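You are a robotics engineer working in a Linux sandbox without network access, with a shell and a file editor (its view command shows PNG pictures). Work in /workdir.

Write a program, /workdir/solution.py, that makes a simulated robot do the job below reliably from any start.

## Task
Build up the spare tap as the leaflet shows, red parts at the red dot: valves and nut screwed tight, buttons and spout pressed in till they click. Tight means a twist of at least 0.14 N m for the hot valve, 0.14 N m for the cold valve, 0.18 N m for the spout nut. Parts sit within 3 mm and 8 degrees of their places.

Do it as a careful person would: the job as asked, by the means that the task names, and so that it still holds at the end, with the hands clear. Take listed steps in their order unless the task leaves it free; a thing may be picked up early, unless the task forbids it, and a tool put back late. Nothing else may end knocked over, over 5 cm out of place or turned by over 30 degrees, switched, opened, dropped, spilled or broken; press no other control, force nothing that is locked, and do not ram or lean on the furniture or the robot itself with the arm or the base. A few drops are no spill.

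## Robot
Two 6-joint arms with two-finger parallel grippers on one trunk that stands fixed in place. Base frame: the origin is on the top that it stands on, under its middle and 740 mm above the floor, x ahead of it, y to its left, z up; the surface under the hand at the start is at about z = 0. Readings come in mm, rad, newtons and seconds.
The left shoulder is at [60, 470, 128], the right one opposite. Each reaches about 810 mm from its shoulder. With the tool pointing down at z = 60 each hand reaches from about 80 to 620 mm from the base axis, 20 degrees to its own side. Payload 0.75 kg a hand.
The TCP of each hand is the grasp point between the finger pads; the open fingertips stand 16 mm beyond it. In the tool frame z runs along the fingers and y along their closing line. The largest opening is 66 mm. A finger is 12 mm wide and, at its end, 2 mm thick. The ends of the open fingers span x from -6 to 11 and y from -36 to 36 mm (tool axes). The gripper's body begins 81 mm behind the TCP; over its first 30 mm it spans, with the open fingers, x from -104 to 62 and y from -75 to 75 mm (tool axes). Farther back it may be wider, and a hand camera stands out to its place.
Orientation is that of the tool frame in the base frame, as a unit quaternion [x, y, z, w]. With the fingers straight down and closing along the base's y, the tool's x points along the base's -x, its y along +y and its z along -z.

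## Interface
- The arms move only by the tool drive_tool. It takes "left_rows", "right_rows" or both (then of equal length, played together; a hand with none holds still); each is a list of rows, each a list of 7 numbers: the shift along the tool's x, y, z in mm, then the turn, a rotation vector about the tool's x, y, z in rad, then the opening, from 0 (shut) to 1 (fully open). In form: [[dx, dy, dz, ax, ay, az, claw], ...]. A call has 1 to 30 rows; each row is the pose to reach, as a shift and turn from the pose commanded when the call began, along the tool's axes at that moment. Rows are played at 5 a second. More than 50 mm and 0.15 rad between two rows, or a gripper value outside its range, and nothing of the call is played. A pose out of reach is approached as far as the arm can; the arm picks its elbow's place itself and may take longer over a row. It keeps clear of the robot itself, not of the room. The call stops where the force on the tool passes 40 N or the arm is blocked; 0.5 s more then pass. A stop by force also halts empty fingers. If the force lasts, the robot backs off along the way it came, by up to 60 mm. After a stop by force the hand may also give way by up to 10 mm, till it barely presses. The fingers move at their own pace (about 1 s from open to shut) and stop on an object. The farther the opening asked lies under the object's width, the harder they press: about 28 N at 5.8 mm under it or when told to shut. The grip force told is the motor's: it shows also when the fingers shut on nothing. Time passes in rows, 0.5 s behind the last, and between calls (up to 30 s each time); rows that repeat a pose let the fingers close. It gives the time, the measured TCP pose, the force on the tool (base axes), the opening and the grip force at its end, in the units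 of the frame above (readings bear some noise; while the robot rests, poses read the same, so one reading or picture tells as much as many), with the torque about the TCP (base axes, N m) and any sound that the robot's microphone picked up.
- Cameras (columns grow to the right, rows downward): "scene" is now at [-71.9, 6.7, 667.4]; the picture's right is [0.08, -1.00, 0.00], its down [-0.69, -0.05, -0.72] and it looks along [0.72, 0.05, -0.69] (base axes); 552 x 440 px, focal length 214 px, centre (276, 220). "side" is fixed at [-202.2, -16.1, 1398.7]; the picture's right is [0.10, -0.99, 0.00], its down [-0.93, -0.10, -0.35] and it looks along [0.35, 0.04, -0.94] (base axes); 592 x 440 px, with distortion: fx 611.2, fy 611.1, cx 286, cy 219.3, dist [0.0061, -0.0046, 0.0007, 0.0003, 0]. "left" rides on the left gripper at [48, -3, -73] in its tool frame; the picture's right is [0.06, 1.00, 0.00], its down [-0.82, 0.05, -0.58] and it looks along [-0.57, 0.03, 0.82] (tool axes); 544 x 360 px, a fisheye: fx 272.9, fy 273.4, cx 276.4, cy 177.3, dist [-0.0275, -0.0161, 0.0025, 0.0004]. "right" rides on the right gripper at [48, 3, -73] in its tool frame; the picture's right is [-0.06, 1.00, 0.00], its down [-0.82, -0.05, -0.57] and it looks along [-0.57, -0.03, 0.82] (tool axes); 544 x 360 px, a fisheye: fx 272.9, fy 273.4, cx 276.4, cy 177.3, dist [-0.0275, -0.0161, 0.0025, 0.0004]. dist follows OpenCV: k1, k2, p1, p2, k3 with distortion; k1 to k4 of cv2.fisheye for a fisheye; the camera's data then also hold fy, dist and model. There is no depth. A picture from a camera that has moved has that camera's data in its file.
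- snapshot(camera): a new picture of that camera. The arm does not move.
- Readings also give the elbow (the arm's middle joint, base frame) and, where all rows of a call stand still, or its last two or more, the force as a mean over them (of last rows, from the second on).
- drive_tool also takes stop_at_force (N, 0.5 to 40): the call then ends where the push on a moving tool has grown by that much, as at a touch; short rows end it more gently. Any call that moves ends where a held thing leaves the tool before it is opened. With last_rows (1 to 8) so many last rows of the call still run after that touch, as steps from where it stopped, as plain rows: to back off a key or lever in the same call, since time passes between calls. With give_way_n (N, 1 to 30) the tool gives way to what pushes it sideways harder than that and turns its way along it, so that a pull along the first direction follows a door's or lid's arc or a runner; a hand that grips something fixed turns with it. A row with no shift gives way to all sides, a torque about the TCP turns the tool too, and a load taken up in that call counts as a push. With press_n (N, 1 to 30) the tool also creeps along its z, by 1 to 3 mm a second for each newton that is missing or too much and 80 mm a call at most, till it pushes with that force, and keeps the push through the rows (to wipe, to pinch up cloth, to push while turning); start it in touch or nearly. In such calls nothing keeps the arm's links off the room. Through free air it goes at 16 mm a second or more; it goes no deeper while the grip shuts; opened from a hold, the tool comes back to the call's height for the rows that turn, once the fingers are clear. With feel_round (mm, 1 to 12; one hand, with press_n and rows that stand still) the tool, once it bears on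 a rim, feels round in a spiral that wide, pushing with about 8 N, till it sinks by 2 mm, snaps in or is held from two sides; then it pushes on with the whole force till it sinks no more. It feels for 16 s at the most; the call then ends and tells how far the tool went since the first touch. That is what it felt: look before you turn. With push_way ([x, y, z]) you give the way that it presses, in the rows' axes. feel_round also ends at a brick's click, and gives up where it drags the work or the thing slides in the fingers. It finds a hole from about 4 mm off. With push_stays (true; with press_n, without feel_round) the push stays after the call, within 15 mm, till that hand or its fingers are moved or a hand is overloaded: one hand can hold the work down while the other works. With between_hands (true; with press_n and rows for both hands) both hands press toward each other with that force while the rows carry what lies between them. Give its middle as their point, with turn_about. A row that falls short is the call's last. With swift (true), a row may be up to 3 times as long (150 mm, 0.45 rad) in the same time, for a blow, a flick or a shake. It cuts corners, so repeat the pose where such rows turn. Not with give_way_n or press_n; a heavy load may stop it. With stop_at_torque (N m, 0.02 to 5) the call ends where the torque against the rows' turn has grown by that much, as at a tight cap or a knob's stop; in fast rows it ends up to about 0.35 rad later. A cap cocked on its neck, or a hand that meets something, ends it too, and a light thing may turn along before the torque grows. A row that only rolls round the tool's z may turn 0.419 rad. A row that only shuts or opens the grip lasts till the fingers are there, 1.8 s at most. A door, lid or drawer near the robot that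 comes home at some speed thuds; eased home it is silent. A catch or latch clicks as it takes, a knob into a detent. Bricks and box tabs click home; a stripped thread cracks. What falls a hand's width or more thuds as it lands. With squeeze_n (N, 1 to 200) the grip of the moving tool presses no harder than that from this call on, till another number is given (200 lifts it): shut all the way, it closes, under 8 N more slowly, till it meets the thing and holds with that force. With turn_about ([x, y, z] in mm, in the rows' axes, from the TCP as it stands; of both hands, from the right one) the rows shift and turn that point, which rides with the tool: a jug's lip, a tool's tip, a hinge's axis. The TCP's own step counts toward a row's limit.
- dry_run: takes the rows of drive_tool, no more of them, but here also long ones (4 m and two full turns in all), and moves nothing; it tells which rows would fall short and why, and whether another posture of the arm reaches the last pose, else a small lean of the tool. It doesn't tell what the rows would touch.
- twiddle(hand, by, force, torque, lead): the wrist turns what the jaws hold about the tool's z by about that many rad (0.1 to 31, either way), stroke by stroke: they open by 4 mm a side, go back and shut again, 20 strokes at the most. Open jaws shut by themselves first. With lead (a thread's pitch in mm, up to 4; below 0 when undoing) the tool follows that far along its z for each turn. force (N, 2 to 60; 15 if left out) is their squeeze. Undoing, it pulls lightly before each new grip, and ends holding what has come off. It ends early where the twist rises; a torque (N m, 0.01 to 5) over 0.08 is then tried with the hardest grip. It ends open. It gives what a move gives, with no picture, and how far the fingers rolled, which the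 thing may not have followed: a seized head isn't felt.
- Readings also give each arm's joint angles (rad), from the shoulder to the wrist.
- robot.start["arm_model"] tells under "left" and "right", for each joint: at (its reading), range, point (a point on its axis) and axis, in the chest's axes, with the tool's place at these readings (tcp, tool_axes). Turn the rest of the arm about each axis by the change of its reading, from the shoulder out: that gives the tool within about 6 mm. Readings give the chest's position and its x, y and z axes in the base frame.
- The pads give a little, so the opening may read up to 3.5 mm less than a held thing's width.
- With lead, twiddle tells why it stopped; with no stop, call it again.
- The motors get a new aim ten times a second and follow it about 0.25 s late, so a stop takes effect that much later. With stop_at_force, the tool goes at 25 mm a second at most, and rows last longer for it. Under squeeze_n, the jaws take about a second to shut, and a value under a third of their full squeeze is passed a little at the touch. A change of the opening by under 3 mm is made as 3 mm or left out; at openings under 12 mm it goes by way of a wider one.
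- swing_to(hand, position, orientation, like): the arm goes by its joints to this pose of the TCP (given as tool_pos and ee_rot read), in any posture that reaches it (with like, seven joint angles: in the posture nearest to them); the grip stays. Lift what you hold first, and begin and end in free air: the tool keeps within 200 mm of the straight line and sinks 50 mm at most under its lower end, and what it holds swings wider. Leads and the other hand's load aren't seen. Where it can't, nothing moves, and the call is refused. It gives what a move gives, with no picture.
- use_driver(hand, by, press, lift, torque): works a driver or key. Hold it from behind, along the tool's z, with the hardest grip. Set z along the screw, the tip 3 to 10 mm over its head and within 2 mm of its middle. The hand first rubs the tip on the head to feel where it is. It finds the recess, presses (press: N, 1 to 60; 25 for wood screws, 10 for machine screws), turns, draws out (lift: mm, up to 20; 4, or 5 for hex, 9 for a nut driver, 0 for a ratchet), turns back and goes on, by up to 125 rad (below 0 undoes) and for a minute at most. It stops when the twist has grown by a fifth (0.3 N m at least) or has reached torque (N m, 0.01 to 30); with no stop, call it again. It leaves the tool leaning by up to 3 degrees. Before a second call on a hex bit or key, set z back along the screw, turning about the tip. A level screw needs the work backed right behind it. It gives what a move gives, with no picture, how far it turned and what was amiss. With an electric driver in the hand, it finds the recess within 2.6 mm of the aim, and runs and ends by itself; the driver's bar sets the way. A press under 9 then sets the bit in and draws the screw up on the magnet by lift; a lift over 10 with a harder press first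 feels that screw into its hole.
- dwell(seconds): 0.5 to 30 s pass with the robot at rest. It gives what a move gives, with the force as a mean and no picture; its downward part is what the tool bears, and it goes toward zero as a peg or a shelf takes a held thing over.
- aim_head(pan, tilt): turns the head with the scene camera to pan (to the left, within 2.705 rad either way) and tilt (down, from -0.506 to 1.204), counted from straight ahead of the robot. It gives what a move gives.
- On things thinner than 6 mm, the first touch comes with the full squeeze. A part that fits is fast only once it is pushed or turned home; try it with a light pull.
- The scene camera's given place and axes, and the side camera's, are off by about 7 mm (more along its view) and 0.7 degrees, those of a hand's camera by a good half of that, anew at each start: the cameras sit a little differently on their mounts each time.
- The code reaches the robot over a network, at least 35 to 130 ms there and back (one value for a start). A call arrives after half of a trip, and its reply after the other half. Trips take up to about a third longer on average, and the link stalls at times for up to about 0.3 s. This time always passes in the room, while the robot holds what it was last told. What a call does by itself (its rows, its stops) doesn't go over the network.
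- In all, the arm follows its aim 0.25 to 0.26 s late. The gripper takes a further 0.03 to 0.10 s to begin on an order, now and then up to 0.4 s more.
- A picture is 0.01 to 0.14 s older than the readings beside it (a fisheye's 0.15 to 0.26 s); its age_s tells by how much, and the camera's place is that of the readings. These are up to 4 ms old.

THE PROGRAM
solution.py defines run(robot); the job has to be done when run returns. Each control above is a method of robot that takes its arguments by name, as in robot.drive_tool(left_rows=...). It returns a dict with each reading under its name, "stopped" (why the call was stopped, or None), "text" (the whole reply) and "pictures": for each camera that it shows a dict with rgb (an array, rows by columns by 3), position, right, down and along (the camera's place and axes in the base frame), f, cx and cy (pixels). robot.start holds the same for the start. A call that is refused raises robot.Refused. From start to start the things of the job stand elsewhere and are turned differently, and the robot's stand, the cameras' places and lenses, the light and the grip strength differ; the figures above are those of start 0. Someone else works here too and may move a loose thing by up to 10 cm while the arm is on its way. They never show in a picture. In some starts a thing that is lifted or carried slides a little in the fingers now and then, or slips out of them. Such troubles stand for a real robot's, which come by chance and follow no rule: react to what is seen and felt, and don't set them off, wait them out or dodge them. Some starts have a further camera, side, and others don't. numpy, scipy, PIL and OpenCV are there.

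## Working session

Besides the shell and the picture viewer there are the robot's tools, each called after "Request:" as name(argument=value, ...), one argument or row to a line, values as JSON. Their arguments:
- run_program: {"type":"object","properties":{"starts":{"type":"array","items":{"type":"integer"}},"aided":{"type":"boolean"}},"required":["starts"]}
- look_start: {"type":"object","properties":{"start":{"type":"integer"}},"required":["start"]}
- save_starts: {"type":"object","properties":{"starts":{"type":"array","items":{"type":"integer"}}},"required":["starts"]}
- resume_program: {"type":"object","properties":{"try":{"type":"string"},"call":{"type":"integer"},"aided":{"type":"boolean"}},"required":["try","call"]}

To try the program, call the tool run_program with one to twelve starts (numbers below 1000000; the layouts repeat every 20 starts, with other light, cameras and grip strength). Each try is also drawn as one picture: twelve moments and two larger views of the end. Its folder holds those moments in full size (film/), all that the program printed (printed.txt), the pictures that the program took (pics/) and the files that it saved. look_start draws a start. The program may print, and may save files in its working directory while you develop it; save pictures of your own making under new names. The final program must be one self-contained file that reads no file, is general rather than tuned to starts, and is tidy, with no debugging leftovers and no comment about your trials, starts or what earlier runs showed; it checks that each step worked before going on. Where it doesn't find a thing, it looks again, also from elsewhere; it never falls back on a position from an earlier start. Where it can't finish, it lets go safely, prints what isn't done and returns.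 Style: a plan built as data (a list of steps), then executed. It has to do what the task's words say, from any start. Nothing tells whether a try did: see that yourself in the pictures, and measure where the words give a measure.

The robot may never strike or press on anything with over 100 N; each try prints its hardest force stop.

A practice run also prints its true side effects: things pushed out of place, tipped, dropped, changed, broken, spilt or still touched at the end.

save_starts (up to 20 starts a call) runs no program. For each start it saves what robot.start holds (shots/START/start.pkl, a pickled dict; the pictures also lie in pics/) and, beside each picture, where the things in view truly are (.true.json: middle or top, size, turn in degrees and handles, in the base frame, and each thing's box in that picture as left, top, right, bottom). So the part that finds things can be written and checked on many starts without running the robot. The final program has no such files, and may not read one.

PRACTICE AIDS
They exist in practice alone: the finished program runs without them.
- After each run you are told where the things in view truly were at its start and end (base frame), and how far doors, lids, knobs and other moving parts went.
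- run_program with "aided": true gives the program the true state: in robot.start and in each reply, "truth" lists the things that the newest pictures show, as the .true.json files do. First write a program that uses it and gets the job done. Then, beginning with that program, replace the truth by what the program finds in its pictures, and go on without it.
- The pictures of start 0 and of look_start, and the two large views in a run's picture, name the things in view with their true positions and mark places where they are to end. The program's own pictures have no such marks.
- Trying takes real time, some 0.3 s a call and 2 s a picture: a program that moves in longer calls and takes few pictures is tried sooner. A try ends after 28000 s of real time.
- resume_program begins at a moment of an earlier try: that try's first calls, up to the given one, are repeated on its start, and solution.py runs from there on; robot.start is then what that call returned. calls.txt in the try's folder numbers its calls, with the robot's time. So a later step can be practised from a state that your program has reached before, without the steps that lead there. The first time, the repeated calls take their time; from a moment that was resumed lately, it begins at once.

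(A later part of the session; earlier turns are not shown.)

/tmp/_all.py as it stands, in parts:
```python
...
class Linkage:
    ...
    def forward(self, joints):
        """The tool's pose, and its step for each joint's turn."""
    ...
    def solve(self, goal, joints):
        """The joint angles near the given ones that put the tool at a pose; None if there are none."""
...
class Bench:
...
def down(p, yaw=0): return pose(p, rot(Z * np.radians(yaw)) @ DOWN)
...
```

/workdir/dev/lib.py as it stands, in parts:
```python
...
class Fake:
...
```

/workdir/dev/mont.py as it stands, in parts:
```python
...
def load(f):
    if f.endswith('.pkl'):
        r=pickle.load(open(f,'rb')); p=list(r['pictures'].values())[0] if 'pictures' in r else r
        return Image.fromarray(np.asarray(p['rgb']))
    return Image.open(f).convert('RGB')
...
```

Request:
resume_program(
  try="runs/035_start0",
  call=549,
  aided=true,
)

```text
start 0: the program ran to its end; ended at 629 s after 19 calls; force stops 0; side effects: none; picture: runs/036_start0/film.png
truly, at the start (base frame, mm): valve jumper middle [223.0, 140.0, 42.0], turned -90.0 degrees; fibre washer middle [223.0, 80.0, 35.0], turned -90.0 degrees; valve shroud middle [368.0, 145.0, 41.0], turned -90.0 degrees; cross head middle [338.0, 240.0, 33.0], turned -110.0 degrees; valve jumper middle [223.0, -180.0, 42.0], turned -90.0 degrees; fibre washer middle [223.0, -120.0, 35.0], turned -90.0 degrees; valve shroud middle [368.0, -185.0, 41.0], turned -90.0 degrees; cross head middle [338.0, -280.0, 33.0], turned -70.0 degrees; spout seal middle [223.0, 15.0, 36.0], turned -90.0 degrees; hot valve middle [298.0, 155.0, 60.0], turned -90.0 degrees; index button middle [253.0, 225.0, 30.0], turned -90.0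 degrees; cold valve middle [298.0, -195.0, 60.0], turned -90.0 degrees; index button middle [253.0, -265.0, 30.0], turned -90.0 degrees; spout nut middle [223.0, -55.0, 33.0], turned -90.0 degrees; swan neck spout middle [425.0, -205.0, 117.0], turned 180.0 degrees; mixer body middle [350.0, -20.0, 56.0], turned -90.0 degrees
truly, at the end (base frame, mm): valve shroud middle [323.0, 55.0, 99.0], turned -91.0 degrees; cross head middle [322.0, 55.0, 125.0], turned -123.0 degrees; valve jumper middle [223.0, -180.0, 42.0], turned -90.0 degrees; fibre washer middle [223.0, -120.0, 35.0], turned -90.0 degrees; valve shroud middle [368.0, -185.0, 41.0], turned -90.0 degrees; cross head middle [338.0, -280.0, 33.0], turned -70.0 degrees; index button middle [322.0, 54.0, 141.0], turned -62.0 degrees; cold valve middle [298.0, -195.0, 60.0], turned -90.0 degrees; index button middle [253.0, -265.0, 30.0], turned -90.0 degrees; spout nut middle [323.0, -21.0, 84.0], turned -40.0 degrees; swan neck spout middle [323.0, 35.0, 153.0], turned 179.0 degrees; mixer body middle [349.0, -21.0, 56.0], turned -90.0 degrees; mixer board middle [313.0, -20.0, 30.0], turned -90.0 degrees; mixer leaflet middle [576.0, 242.0, 133.0], turned -90.0 degrees
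   back F[2.3 3.3 1.2] T[-0.05  0.03  0.02] yaw 88.6 [324.0, 35.0, 153.0] 179.0 0 spout rel [-0.42 -0.29  0.25] tilt [ 0.24 -0.83] m0.39/142
   side F[-0.5 -3.4 -0.6] T[ 0.03 -0.06  0.05] yaw 88.5 [324.0, 35.0, 153.0] 179.0 0 spout rel [-0.61  0.44  0.46] tilt [ 0.23 -0.32] m0.42/166
   trim 0 True miss [-0.85  0.33  0.16] [ 0.28 -0.1   0.19] F[-0.8 -3.2 -0.2]
   at F[-0.8 -3.2 -0.2] T[-0.07  0.01 -0.07] yaw 88.6 [324.0, 35.0, 153.0] 179.0 0 spout rel [-0.74  0.26  0.12] tilt [ 0.2 -0.4] m0.41/198
   swivel 15 F[2.1 7.2 0.2] T[-0.07 -0.11 -0.23] yaw 100.7 [323.0, 36.0, 153.0] 179.0 0 spout rel [-0.17  0.1  -0.19] tilt [ 0.53 -0.26] m0.45/177
   swivel 45 F[1.1 3.8 0.8] T[-0.17 -0.02 -0.16] yaw 131.5 [323.0, 36.0, 153.0] 179.0 0 spout rel [-2.   -2.97 -0.17] tilt [0.48 0.65] m0.33/178
   swivel 90 F[-2.  -3.4 -1.4] T[-0.02 -0.14 -0.18] yaw 176.2 [323.0, 35.0, 153.0] 179.0 0 spout rel [-0.82 -5.18  0.81] tilt [0.38 1.16] m0.34/175
   free F[ 1.9  2.6 -0.7] T[-0.03 -0.02 -0.05] yaw 176.3 [323.0, 35.0, 153.0] 179.0 0 spout rel [-0.74 -5.13  1.34] tilt [0.29 1.49] m0.28/167
   far F[3.  2.2 1.5] T[ 0.07 -0.02 -0.03] yaw 176.2 [323.0, 35.0, 153.0] 179.0 0 spout rel [-1.14 -4.87  1.35] tilt [0.32 1.42] m0.24/139
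checkpoint sp4 after call 568
```

```bash
cd /workdir/dev && export OMP_NUM_THREADS=1 OPENBLAS_NUM_THREADS=1 && cat > t.py <<'EOF'
from lib import *
import json
seen=set()
for f in sorted(glob.glob('/workdir/runs/03*/L*.pkl')):
    for t in pickle.load(open(f,'rb'))['truth'] or []:
        if ('leaflet' in t['name'] or 'board' in t['name']) and t['name'] not in seen: seen.add(t['name']); print(t)
for n in range(20):
    T={}
    for f in glob.glob(f'/workdir/shots/{n}/pics/*.true.json'):
        for t in json.load(open(f))['things']: T[t['name']]=t
    if 'mixer leaflet' in T: print(n, np.array(T['mixer leaflet']['centre'])-T['mixer body']['centre'], T['mixer leaflet']['size'], end='; ')
b=Bench(Fake()); a=b.arms['right']; L=a.linkage
print(L.limits.T, L.rest)
d0=np.linalg.det(L.forward(L.rest)[1])
for r in (150,200,300,400,500,540,560,575,585,590,595):
    q=L.solve(down([60+r*0.6,-470+r*0.8,60],50),L.rest)
    if q is not None: print(r, round(np.hypot(r,132)), q, round(np.linalg.det(L.forward(q)[1])/d0,2))
t=time.time(); [L.forward(L.rest) for _ in range(1000)]; print(time.time()-t)
EOF
python3 t.py; cd ..; python3 - <<'EOF'
import cv2,numpy as np
ims=[cv2.resize(cv2.imread(f'/workdir/shots/{n}/pics/000_left.png')[::-1,::-1],None,fx=0.6,fy=0.6,interpolation=cv2.INTER_AREA) for n in range(20)]
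cv2.imwrite('/workdir/v/a.png',np.vstack([np.hstack(ims[i:i+5]) for i in range(0,20,5)]))
EOF
```

```text
{'name': 'mixer board', 'centre': [313.0, -20.0, 30.0], 'size': [680.0, 280.0, 59.0], 'yaw': -90.0, 'tilt': 0, 'foot_top_z': [0.0, 59.0]}
{'name': 'mixer leaflet', 'centre': [576.0, 242.0, 133.0], 'size': [420.0, 193.0, 265.0], 'yaw': -90.0, 'tilt': 0, 'foot_top_z': [0.0, 265.0]}
[[-3.05 -1.82  0.03 -3.05 -1.83 -3.05]
 [ 3.05  1.22  3.11  3.05  2.2   3.05]] [0.92 0.35 1.01 0.   1.8  0.91]
150 200 [ 0.93 -0.55  2.67  0.    1.03  0.05] 0.25
200 240 [ 0.93 -0.35  2.52  0.    0.97  0.05] 0.38
300 328 [ 0.93 -0.02  2.19  0.    0.97  0.05] 0.71
400 421 [0.93 0.26 1.8  0.   1.08 0.05] 1.1
500 517 [0.93 0.57 1.29 0.   1.28 0.05] 1.33
540 556 [0.93 0.73 1.01 0.   1.4  0.05] 1.22
560 575 [0.93 0.83 0.83 0.   1.48 0.05] 1.04
575 590 [0.93 0.92 0.65 0.   1.57 0.05] 0.8
585 600 [0.93 1.01 0.48 0.   1.65 0.05] 0.51
590 605 [0.93 1.09 0.32 0.   1.73 0.05] 0.23
0.12468194961547852
```

View /workdir/v/a.png

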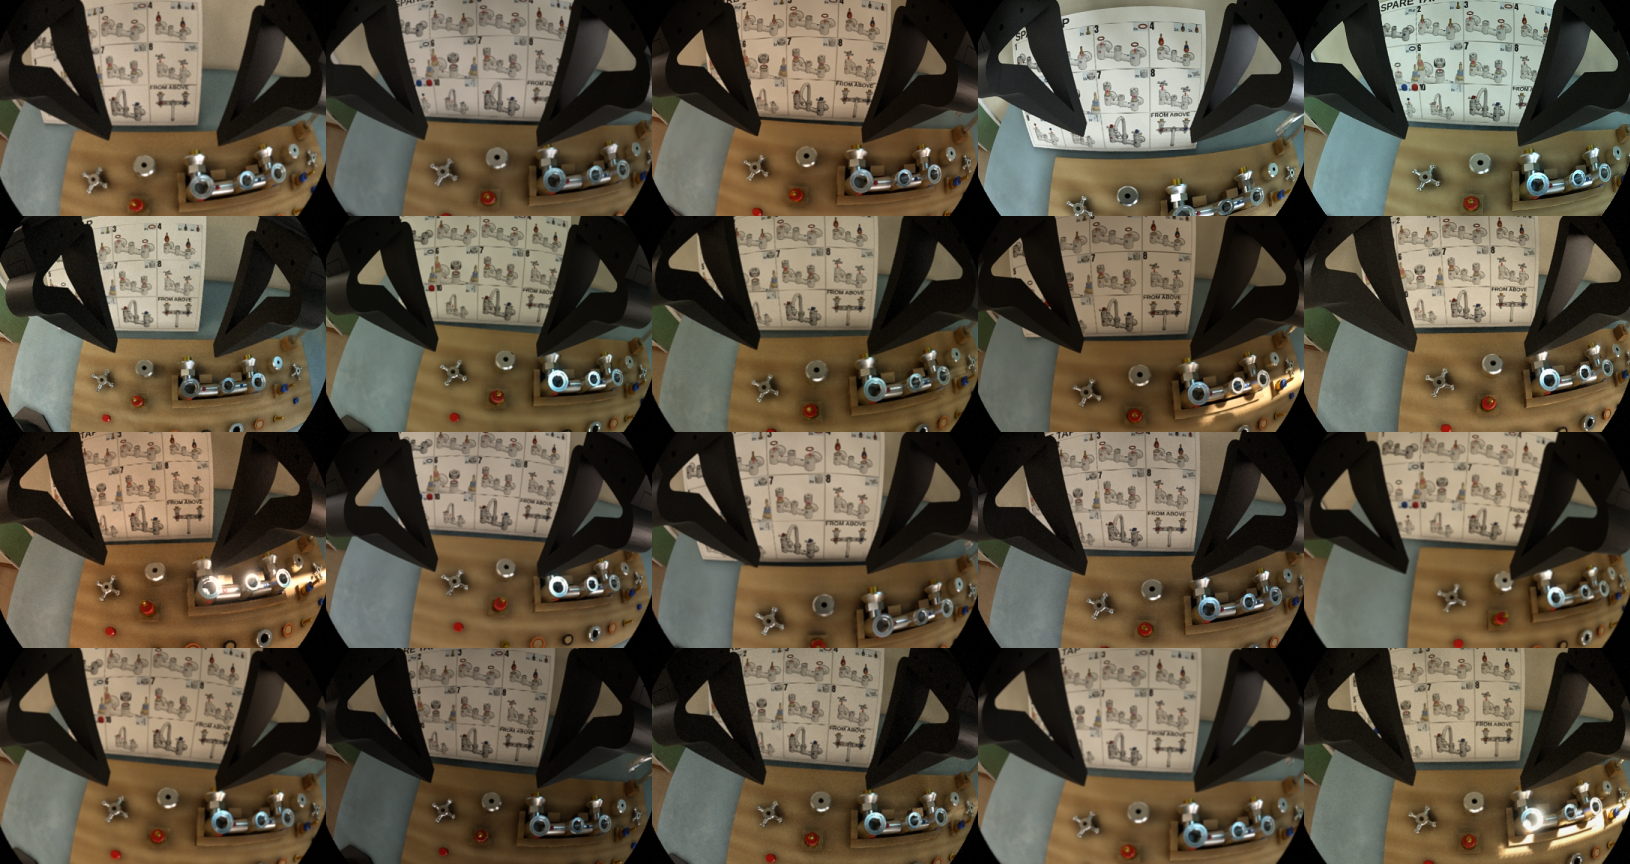

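```bash
cd /workdir; ls; ls src dev runs; wc -l src/*.py dev/devfoot.py; cat src/a_geometry.py
```

```text
__pycache__
dev
pics
runs
shots
solution.py
src
start0
tl.py
v
dev:
L.pkl
P1.pkl
acc.py
acc2.py
base0.py
build.sh
devfoot.py
eyes0.pkl
eyes1.pkl
fing0.py
fing1.py
fing2.py
fing3.py
fr0.py
fr1.py
geo.py
kin0.py
kin1.py
kit0.py
kit1.py
lib.py
mont.py
off.py
ov0.py
p.sh
plot.py
q0.py
sp0.py
stiff.py
t.py
trl.py
vl.py
x1.py
x10.py
x11.py
x12.py
x13.py
x14.py
x15.py
x16.py
x17.py
x18.py
x2.py
x3.py
x4.py
x5.py
x6.py
x7.py
x8.py
x9.py

runs:
002_start11
003_start0
004_start0
005_start0
006_start0
007_start0
008_start0
009_start0
010_start0
011_start0
012_start0
013_start0
014_start0
015_start0
016_start0
017_start0
018_start0
019_start0
020_start0
021_start0
022_start0
023_start0
024_start0
025_start0
026_start0
027_start0
028_start0
029_start0
030_start0
031_start0
032_start0
033_start0
034_start0
035_start0
036_start0

src:
a_geometry.py
b_picture.py
c_kit.py
d_arm.py
e_bench.py
  237 src/a_geometry.py
  159 src/b_picture.py
   94 src/c_kit.py
  263 src/d_arm.py
  111 src/e_bench.py
  168 dev/devfoot.py
 1032 total
import cv2
import numpy as np
from scipy.linalg import block_diag
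from scipy.ndimage import gaussian_filter1d, maximum_filter
from scipy.spatial import ConvexHull
from scipy.spatial.transform import Rotation

# ---------------------------------------------------------------------------
# Poses: 4 x 4 matrices, in mm
# ---------------------------------------------------------------------------

X, Y, Z = np.eye(3)


def rot(vector):
    return cv2.Rodrigues(np.array(vector, float))[0]


def rotvec(matrix):
    return Rotation.from_matrix(matrix[:3, :3]).as_rotvec()


def pose(place=(0, 0, 0), axes=None):
    result = np.eye(4)
    result[:3, 3] = place
    if axes is not None:
        result[:3, :3] = axes[:3, :3]
    return result


def inverse(p):
    return pose(-p[:3, :3].T @ p[:3, 3], p[:3, :3].T)


def apply(p, points):
    return np.asarray(points, float) @ p[:3, :3].T + p[:3, 3]


def unit(v):
    return v / (np.linalg.norm(v, axis=-1, keepdims=True) + 1e-12)


def nudge(step, about):
    """The motion that turns by step[3:] about a point and then shifts by step[:3]."""
    turn = rot(step[3:])
    return pose(about + step[:3] - turn @ about, turn)


def step_to(start, end):
    """The shift and the turn that lead from one pose to another."""
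    return np.r_[end[:3, 3] - start[:3, 3], rotvec(end[:3, :3] @ start[:3, :3].T)]


def stepped(start, step):
    return nudge(step, start[:3, 3]) @ start


def turn_onto(a, b):
    """The least rotation that takes the direction a to the direction b."""
    axis = np.cross(a, b)
    return rot(unit(axis) * np.arctan2(np.linalg.norm(axis), a @ b))


def along(place, direction):
    """A pose at a place with its z axis in a direction."""
    return pose(place, turn_onto(Z, unit(np.array(direction, float))))


def angle_between(a, b):
    return float(np.arctan2(np.linalg.norm(np.cross(a, b)), a @ b))


def wrap(angle, period=2 * np.pi):
    return (angle + period / 2) % period - period / 2


def heading(direction):
    return float(np.arctan2(direction[1], direction[0]))


# ---------------------------------------------------------------------------
# Solids: each tells the edges that it shows to an eye, and what it hides
# ---------------------------------------------------------------------------

def line_samples(a, b, outward, eye, spacing):
    """Rows of (point, tangent, outward) along a straight edge, about evenly spread for the eye."""
    count = int(np.clip(angle_between(a - eye, b - eye) / spacing, 1, 60))
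    share = ((np.arange(count) + 0.5) / count)[:, None]
    near, far = np.linalg.norm(a - eye), np.linalg.norm(b - eye)
    share = share * near / (share * near + (1 - share) * far)
    return np.hstack([a + share * (b - a), np.tile(np.r_[unit(b - a), outward], (count, 1))])


class Turned:
    """A solid of revolution about its z axis.

    The profile is a list of (radius, height), running up the outside and down the inside;
    a third number marks a corner that shows as a rim.
    """

    def __init__(self, profile, frame=None, outline=True):
        self.frame = np.eye(4) if frame is None else frame
        self.outline = outline
        self.corners = np.array([corner[:2] for corner in profile], float)
        self.rims = [i for i, corner in enumerate(profile) if len(corner) > 2]
        run = np.roll(self.corners, -1, 0) - self.corners
        self.normals = unit(np.c_[run[:, 1], -run[:, 0]])
        low, high = self.corners[:, 1].min(), self.corners[:, 1].max()
        self.middle = np.array([0, 0, (low + high) / 2])
        self.size = np.hypot(self.corners[:, 0].max(), (high - low) / 2)

    def edges(self, eye, spacing):
        found = []
        for i in self.rims:
            r, z = self.corners[i]
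            count = int(np.clip(2 * np.pi * r / np.linalg.norm(eye - z * Z) / spacing, 8, 96))
            a = np.arange(count) * 2 * np.pi / count
            radial = np.c_[np.cos(a), np.sin(a), np.zeros(count)]
            out = unit(self.normals[i] + self.normals[i - 1])
            found.append(np.hstack([r * radial + z * Z, np.cross(Z, radial), out[0] * radial + out[1] * Z]))
        if self.outline:
            reach = np.hypot(eye[0], eye[1])
            for (r0, z0), (r1, z1), (nr, nz) in zip(self.corners, self.corners[1:], self.normals):
                if nr > 0.5 and abs(z1 - z0) > 1.9 and reach > 1e-6:
                    cosine = (nr * r0 + nz * (z0 - eye[2])) / (nr * reach)
                    for side in (-1, 1) if abs(cosine) < 0.95 else ():
                        a = heading(eye) + side * np.arccos(cosine)
                        radial = np.array([np.cos(a), np.sin(a), 0])
                        found.append(line_samples(r0 * radial + z0 * Z, r1 * radial + z1 * Z,
                                                  nr * radial + nz * Z, eye, spacing))
        return found

    def hides(self, eye, points):
        run = eye - points
        r0, z0 = self.corners.T
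        r1, z1 = np.roll(self.corners, -1, 0).T
        z1 = np.where(abs(z1 - z0) < 1e-3, z0 + 1e-3, z1)
        slope = (r1 - r0) / (z1 - z0)
        start, growth = r0 + slope * (points[:, 2:] - z0), slope * run[:, 2:]
        a = (run[:, :2] ** 2).sum(1)[:, None] - growth ** 2
        b = (points[:, :2] * run[:, :2]).sum(1)[:, None] - start * growth
        c = (points[:, :2] ** 2).sum(1)[:, None] - start ** 2
        square = b * b - a * c
        root = np.sqrt(np.maximum(square, 0))
        hidden = np.zeros(len(points), bool)
        for sign in (-1, 1):
            t = (sign * root - b) / np.where(abs(a) < 1e-9, 1e-9, a)
            share = (points[:, 2:] + t * run[:, 2:] - z0) / (z1 - z0)
            hidden |= ((square > 0) & (t > 0) & (t < 1) & (share >= 0) & (share <= 1)).any(1)
        return hidden


class Ball:
    def __init__(self, middle, radius):
        self.frame, self.middle, self.size = pose(middle), np.zeros(3), radius
        self.corners = np.array([[radius, 0.0]])

    def edges(self, eye, spacing):
        distance = np.linalg.norm(eye)
        a = np.arange(16) * np.pi / 8
        sine = min(self.size / distance, 1)
        axes = turn_onto(Z, eye / distance)
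        radial = np.c_[np.cos(a), np.sin(a), np.zeros(16)]
        outward = radial * np.sqrt(1 - sine ** 2) + sine * Z
        return [np.hstack([v @ axes.T for v in (self.size * outward, np.cross(Z, radial), outward)])]

    def hides(self, eye, points):
        way = unit(eye - points)
        depth = (points * way).sum(1)
        return (depth < 0) & ((points ** 2).sum(1) - depth ** 2 < self.size ** 2)


class Block:
    """A convex solid, given by its corners, and the pairs of points between which it shows edges."""

    def __init__(self, corners, lines=(), frame=None):
        self.frame = np.eye(4) if frame is None else frame
        self.corners = np.array(corners, float)
        self.planes = np.unique(ConvexHull(self.corners).equations.round(6), axis=0)
        self.middle = self.corners.mean(0)
        self.size = np.linalg.norm(self.corners - self.middle, axis=1).max()
        self.lines = []
        for a, b in np.array(lines, float).reshape(-1, 2, 3):
            touching = abs(self.planes @ np.r_[(a + b) / 2, 1]) < 1e-3
            self.lines.append((a, b, unit(self.planes[touching, :3].sum(0))))

    def edges(self, eye, spacing):
        return [line_samples(a, b, outward, eye, 2 * spacing) for a, b, outward in self.lines]

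    def hides(self, eye, points):
        outside = points @ self.planes[:, :3].T + self.planes[:, 3]
        rate = (eye - points) @ self.planes[:, :3].T
        t = -outside / np.where(abs(rate) < 1e-9, 1e-9, rate)
        enter = np.where(rate < 0, t, 0).max(1)
        leave = np.where(rate >= 0, t, 1).min(1)
        return np.maximum(enter, 0) < np.minimum(leave, 1)


def prism(outline, low, high, uprights=True):
    top = [(x, y, high) for x, y in outline]
    foot = [(x, y, low) for x, y in outline]
    return Block(top + foot, list(zip(top, top[1:] + top[:1])) + (list(zip(top, foot)) if uprights else []))


def box(x0, x1, y0, y1, low, high, uprights=True):
    return prism([(x0, y0), (x1, y0), (x1, y1), (x0, y1)], low, high, uprights)


def rod(a, b, radius, outline=True):
    a, b = np.array(a, float), np.array(b, float)
    length = np.linalg.norm(b - a)
    return Turned([(0, 0), (radius, 0), (radius, length), (0, length)], along(a, b - a), outline)


def edges_of(solids, place, eye, spacing):
    """Rows of (point, tangent, outward) on the edges of solids that stand at a place."""
    found = [np.zeros((0, 3, 3))]
    for solid in solids:
        frame = place @ solid.frame
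        for rows in solid.edges(apply(inverse(frame), eye), spacing):
            rows = rows.reshape(-1, 3, 3) @ frame[:3, :3].T
            rows[:, 0] += frame[:3, 3]
            found.append(rows)
    return np.concatenate(found)


def hidden_by(solids, place, eye, points):
    hidden = np.zeros(len(points), bool)
    sight = unit(points - eye)
    for solid in solids:
        frame = place @ solid.frame
        middle = apply(frame, solid.middle) - eye
        near = ~hidden & (middle @ middle - (sight @ middle) ** 2 < solid.size ** 2)
        if near.any():
            back = inverse(frame)
            hidden[near] = solid.hides(apply(back, eye), apply(back, points[near]))
    return hidden
```

```bash
cd /workdir; cat src/b_picture.py src/c_kit.py
```

```text
# ---------------------------------------------------------------------------
# Pictures, and the fitting of edges to them
# ---------------------------------------------------------------------------

COLOUR_AXES = np.array([[1 / 3, 1 / 3, 1 / 3], [1.0, -1.0, 0.0], [0.35, 0.35, -0.7]], np.float32)
STEP = 0.5  # px between the samples across an edge
SCATTER = np.random.default_rng(0).standard_normal((120000, 6))


class Picture:
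    """A picture of a hand's fisheye camera. eye is the camera's pose; it starts as the robot tells it."""

    def __init__(self, shot):
        self.rgb = np.asarray(shot["rgb"])
        self.focal = np.array([shot["f"], shot["fy"]])
        self.centre = np.array([shot["cx"], shot["cy"]])
        self.bending = [*shot["dist"][::-1], 1]
        axes = np.array([shot["right"], shot["down"], shot["along"]], float).T
        self.eye = pose(shot["position"], Rotation.from_matrix(axes).as_matrix())
        self.smooth = cv2.GaussianBlur(self.rgb.astype(np.float32), (0, 0), 0.6)
        self.tone = np.log(self.smooth + 0.2 * np.median(self.smooth) + 5) @ COLOUR_AXES.T
        self.maps = {}

    def pixels(self, points):
        seen = (points - self.eye[:3, 3]) @ self.eye[:3, :3]
        off = np.hypot(seen[..., :1], seen[..., 1:2]) + 1e-9
        angle = np.arctan2(off, seen[..., 2:])
        bent = angle * np.polyval(self.bending, np.minimum(angle, 1.3) ** 2)
        return seen[..., :2] * (bent / off) * self.focal + self.centre

    def rays(self, pixels):
        flat = (np.asarray(pixels, float) - self.centre) / self.focal
        angle = off = np.linalg.norm(flat, axis=-1, keepdims=True) + 1e-9
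        for _ in range(8):
            angle = off / np.polyval(self.bending, np.minimum(angle, 1.3) ** 2)
        return np.concatenate([flat * np.sin(angle) / off, np.cos(angle)], -1) @ self.eye[:3, :3].T

    def inside(self, pixels, margin=3):
        u, v = pixels[..., 0], pixels[..., 1]
        height, width = self.rgb.shape[:2]
        return ((u >= margin) & (u < width - 1 - margin) & (v >= margin) & (v < height - 1 - margin)
                & (np.hypot(u - self.centre[0], v - self.centre[1]) < 0.93 * self.focal[0]))

    def edge_maps(self, blur):
        """For each of eight directions across an edge, how strong such an edge is near each pixel."""
        if blur not in self.maps:
            gx, gy = (cv2.Sobel(self.tone, cv2.CV_32F, *d, scale=1 / 8) for d in ((1, 0), (0, 1)))
            slope = [np.linalg.norm(float(np.cos(a)) * gx + float(np.sin(a)) * gy, axis=-1)
                     for a in np.arange(8) * np.pi / 8]
            maps = []
            for k in range(8):
                own = np.maximum(slope[k] - 1.3 * slope[k - 4] - 0.006, 0)
                near = cv2.GaussianBlur(own / (own + 0.04), (0, 0), blur)
                maps.append(near - cv2.GaussianBlur(near, (0, 0), 4 * blur))
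            self.maps[blur] = np.array(maps) * (1 + blur)
        return self.maps[blur]

    def sample(self, pixels, image=None):
        pixels = np.asarray(pixels, np.float32)
        return cv2.remap(self.tone if image is None else image, pixels[..., 0], pixels[..., 1],
                         cv2.INTER_LINEAR, borderMode=cv2.BORDER_REPLICATE)


def in_sight(picture, points, scenery):
    """Which points are in the picture and not hidden by the scenery's pairs of solids and place."""
    seen = picture.inside(picture.pixels(points))
    for solids, place in scenery:
        seen[seen] = ~hidden_by(solids, place, picture.eye[:3, 3], points[seen])
    return seen


def visible_edges(picture, solids, place, scenery, spacing=0.012):
    rows = edges_of(solids, place, picture.eye[:3, 3], spacing)
    return rows[in_sight(picture, rows[:, 0] + 0.25 * rows[:, 2], [(solids, place), *scenery])]


def pixel_rates(picture, points, about):
    """How far each point goes in the picture for each of the six parts of a small motion about a place."""
    ways = [np.broadcast_to(axis, points.shape) for axis in (X, Y, Z)]
    ways += [np.cross(axis, points - about) for axis in (X, Y, Z)]
    return (picture.pixels(points + 1e-4 * np.array(ways)) - picture.pixels(points)).transpose(1, 2, 0) / 1e-4


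class Edges:
    """Edge samples in a picture: how strong an edge the picture has at each offset across them."""

    def __init__(self, picture, rows, reach, image=None):
        self.picture, self.points = picture, rows[:, 0]
        self.at = picture.pixels(self.points)
        lengthwise = unit(picture.pixels(self.points + 0.05 * rows[:, 1]) - self.at)
        self.across = lengthwise[:, ::-1] * [1, -1]
        self.offsets = np.arange(-reach, reach + STEP / 2, STEP)
        spots = self.at[:, None] + np.r_[-reach - STEP, self.offsets, reach + STEP][:, None] * self.across[:, None]
        tone = sum(picture.sample(spots + k * lengthwise[:, None], image) for k in (-1.2, 0, 1.2)) / 3
        slope = np.linalg.norm(tone[:, 2:] - tone[:, :-2], axis=-1) / (2 * STEP)
        strength = slope / (slope + 0.06)
        peak = np.maximum(strength - gaussian_filter1d(strength, 2.5 / STEP, axis=1, mode="nearest"), 0)
        self.strength = peak / (peak + 0.12)

    def rates(self, about):
        return (pixel_rates(self.picture, self.points, about) * self.across[..., None]).sum(1)

    def match(self, shifts):
        """The strength of the edge that each sample meets after its shift."""
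        weight = np.exp(-0.5 * ((self.offsets - shifts[:, None]) / 0.7) ** 2)
        return (self.strength * weight).sum(1) / (0.7 / STEP * np.sqrt(2 * np.pi))

    def pull(self, shifts, width):
        """Where the edges near these shifts lie, and how much each of them counts."""
        weight = self.strength ** 2 * np.exp(-0.5 * ((self.offsets - shifts[:, None]) / width) ** 2)
        mass = weight.sum(1)
        return (weight @ self.offsets + 1e-9 * shifts) / (mass + 1e-9), mass / (mass + 0.25)


def settle(edges, rates, prior, expected, widths):
    """The small motion that lays the samples on the picture's edges, and its information matrix.

    prior is the information matrix of the expected motion; widths is the narrowing reach of the pull.
    """
    step = np.zeros(len(prior))
    for width in widths:
        for _ in range(4):
            aims, weight = edges.pull(rates @ step, width)
            weighted = rates.T * weight / (2.0 * width) ** 2
            known = weighted @ rates + prior
            step = np.linalg.solve(known, weighted @ aims + prior @ expected)
    return step, known


def sweep(picture, rows, about, steps, blur):
    """How well the edge samples lie on the picture's edges after each of many motions."""
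    points = rows[:, 0]
    way = picture.pixels(points + 0.05 * rows[:, 1]) - picture.pixels(points)
    kind = np.round(np.arctan2(-way[:, 0], way[:, 1]) / np.pi * 8).astype(int) % 8
    maps = picture.edge_maps(blur)
    scores = []
    for part in np.array_split(steps, 1 + len(steps) * len(points) // 100000):
        turns = Rotation.from_rotvec(part[:, 3:]).as_matrix()
        pixels = picture.pixels((points - about) @ turns.transpose(0, 2, 1) + about + part[:, None, :3])
        u, v = np.clip(np.round(pixels).astype(int), 0, np.array(maps.shape[:0:-1]) - 1).transpose(2, 0, 1)
        scores.append((maps[kind, v, u] * picture.inside(pixels)).mean(1))
    return np.concatenate(scores)


def search(picture, rows, about, doubt):
    """The motion, out of those with the covariance doubt, that lays the samples best on the edges."""
    root = np.linalg.cholesky(doubt)
    blurred = np.sqrt(((pixel_rates(picture, rows[:, 0], about) @ root) ** 2).sum((1, 2)).mean())
    best, reach = np.zeros((1, 6)), 1.3
    while blurred * reach > 1.5:
        blur = 3 if blurred * reach > 12 else 2 if blurred * reach > 5 else 1
        count = int(np.clip(25 * (blurred * reach) ** 2, 800, len(SCATTER)))
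        tried = np.resize(best, (count, 6)) + reach * SCATTER[:count]
        scores = sweep(picture, rows[::1 + len(rows) // 200], about, tried @ root.T, blur)
        scores *= np.exp(-0.008 * (tried ** 2).sum(1))
        best, reach = tried[np.argsort(-scores)[:count // 150]], 0.35 * reach
    return root @ best[0]


# ---------------------------------------------------------------------------
# The shapes of the kit. A part's origin is the middle of its foot; the
# board's is the middle of its top, and the body's lies under its middle port.
# ---------------------------------------------------------------------------

RIM = "rim"
PORT_Y = 75.0
SPOUT_RADIUS, SPOUT_BEND, SPOUT_STEM = 8.0, 55.0, 125.0


def disc(middle, facing, radius):
    return Turned([(0, -0.5), (radius, -0.5), (radius, 0, RIM), (0, 0)], along(middle, facing))


def board_shape():
    solids = [box(-140, 140, -339.5, 339.5, -24, -1.1, uprights=False), box(-26.3, -9.5, -106.9, 106.9, 0, 15.6)]
    for side in (1, -1):
        solids += [box(-9.5, 46, 94.6 * side, 106.9 * side, 0, 15.6), box(24.5, 43.7, 22.3 * side, 49.8 * side, 0, 26.1)]
    return solids


def body_shape():
    solids = [Turned([(0, 0), (15, 0), (14.7, 63), (14.7, 64, RIM), (10, 64), (9, 61, RIM), (9, 40), (0, 40)]),
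              rod([0, -PORT_Y, 20], [0, PORT_Y, 20], 13.9)]
    for side in (1, -1):
        port = side * PORT_Y * Y
        solids += [
            Turned([(0, 0), (19.1, 0), (19.1, 58.1, RIM), (15, 57.8, RIM), (15, 56), (11, 56), (10.3, 54.9, RIM),
                    (10.3, 30), (0, 30)], pose(port)),
            Turned([(0, 15), (11, 15), (11, 32), (17, 32), (17, 46), (13, 46), (23.5, 62), (23.5, 66), (10, 66),
                    (10, 72), (0, 72)], along(port + 20 * Z, X), outline=False),
            disc(port + [-18.4, 0, 39.8], -X, 5.8), disc([0, 43 * side, 33.9], Z, 4.1)]
    return solids


def valve_shape():
    corners = np.arange(6) * np.pi / 3
    return [Turned([(0, 0), (10, 0), (10, 10.2), (14.1, 10.2), (14.1, 11.7, RIM), (10.4, 11.7), (10.3, 27),
                    (10.4, 37.6, RIM), (8.5, 39.5), (3.7, 39.5), (3.7, 63), (3, 63), (3, 69), (0, 69)]),
            prism(list(zip(13.85 * np.cos(corners), 13.85 * np.sin(corners))), 11.7, 27)]


def head_shape():
    solids = [Turned([(4, 0), (11, 0), (11, 16.4), (11.6, 17.4, RIM), (4.35, 18.3, RIM)], outline=False)]
    for way in (X, Y, -X, -Y):
        solids += [rod(10 * way + 13.1 * Z, 20.8 * way + 13.1 * Z, 3.2), Ball(24.3 * way + 13.1 * Z, 4.45)]
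    return solids


def spout_shape():
    """The neck bends toward -x."""
    bend = [[SPOUT_BEND * (np.cos(a) - 1), 0, SPOUT_STEM + SPOUT_BEND * np.sin(a)] for a in np.linspace(0, np.pi, 13)]
    line = [[0, 0, 10], *bend]
    outlet = Turned([(0, 0), (9.8, 0, RIM), (9.8, 15), (0, 15)], pose([-2 * SPOUT_BEND, 0, SPOUT_STEM - 6]))
    foot = Turned([(0, 0), (SPOUT_RADIUS, 0, RIM), (SPOUT_RADIUS, 10), (0, 10)])
    return [foot, outlet] + [rod(a, b, SPOUT_RADIUS) for a, b in zip(line, line[1:])]


SHAPES = {
    "board": board_shape(),
    "body": body_shape(),
    "jumper": [Turned([(0, 0), (9.05, 0), (9.05, 1, RIM), (9.3, 5.7, RIM), (3.9, 5.7), (3.9, 33.8, RIM), (3, 35.2, RIM),
                       (0, 35.2)])],
    "washer": [Turned([(10.7, 0), (14.5, 0, RIM), (14.7, 2.3, RIM), (10.7, 2.3, RIM)])],
    "valve": valve_shape(),
    "seal": [Turned([(8.5, 0.5), (11, 0), (12.5, 1.8, RIM), (11, 3.6), (9, 3.6), (8.3, 2, RIM)], outline=False)],
    "nut": [Turned([(15, 0), (17.6, 0), (17.9, 15.6, RIM), (16.3, 18.2, RIM), (10.6, 18.4, RIM), (8.7, 16, RIM)])],
    "shroud": [Turned([(17, 0), (19.05, 0), (19.05, 30.9, RIM), (15.9, 34.5, RIM), (4.6, 34.3, RIM)])],
    "head": head_shape(),
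    "button": [Turned([(0, 0), (8.7, 0), (8.7, 0.4, RIM), (8.95, 9.9, RIM), (7.5, 11.5), (0, 11.5)])],
    "spout": spout_shape(),
}

# A finger's outline as the hand's camera sees it; y counts from the finger's tip.
FINGER_LINES = np.array([
    [(7.8, 0.08, 15.7), (-1.7, 0.08, 15.5)], [(-3.15, 0.45, 11.15), (-22.05, 5.63, -41.7)],
    [(9.0, 1.55, 13.6), (15.85, 16.2, -20.65)], [(11.75, 5.8, -45.6), (18.25, 6.65, -52.55)],
    [(15.75, 7.6, -56.3), (5.1, 7.2, -56.5)], [(7.05, 4.2, -26.9), (8.85, 6.45, -40.15)]])
FINGER_BLOCKS = [
    [(9.4, -0.6, 16.7), (-3.1, -0.6, 16.7), (9.4, 1.5, 16.7), (-3.1, 1.5, 16.7), (21, 4, -39), (21, 26, -39),
     (-32, 7, -67), (-32, 36, -67), (19, 7, -67)],
    [(x, y, z) for x, z in ((18, -36), (26, -41), (29, -49), (26, -57), (19, -62), (19, -90), (7, -90), (7, -36))
     for y in (4, 36)]]


def finger_shape(opening):
    return [Block((np.array(corners) + Y * opening / 2) * [1, side, 1]) for corners in FINGER_BLOCKS for side in (1, -1)]


def finger_edges(opening):
    lines = [(line + Y * opening / 2) * [1, side, 1] for line in FINGER_LINES for side in (1, -1)]
    return np.vstack([line_samples(a, b, np.zeros(3), np.array([48, 0, -73]), 0.015) for a, b in lines]).reshape(-1, 3, 3)
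```

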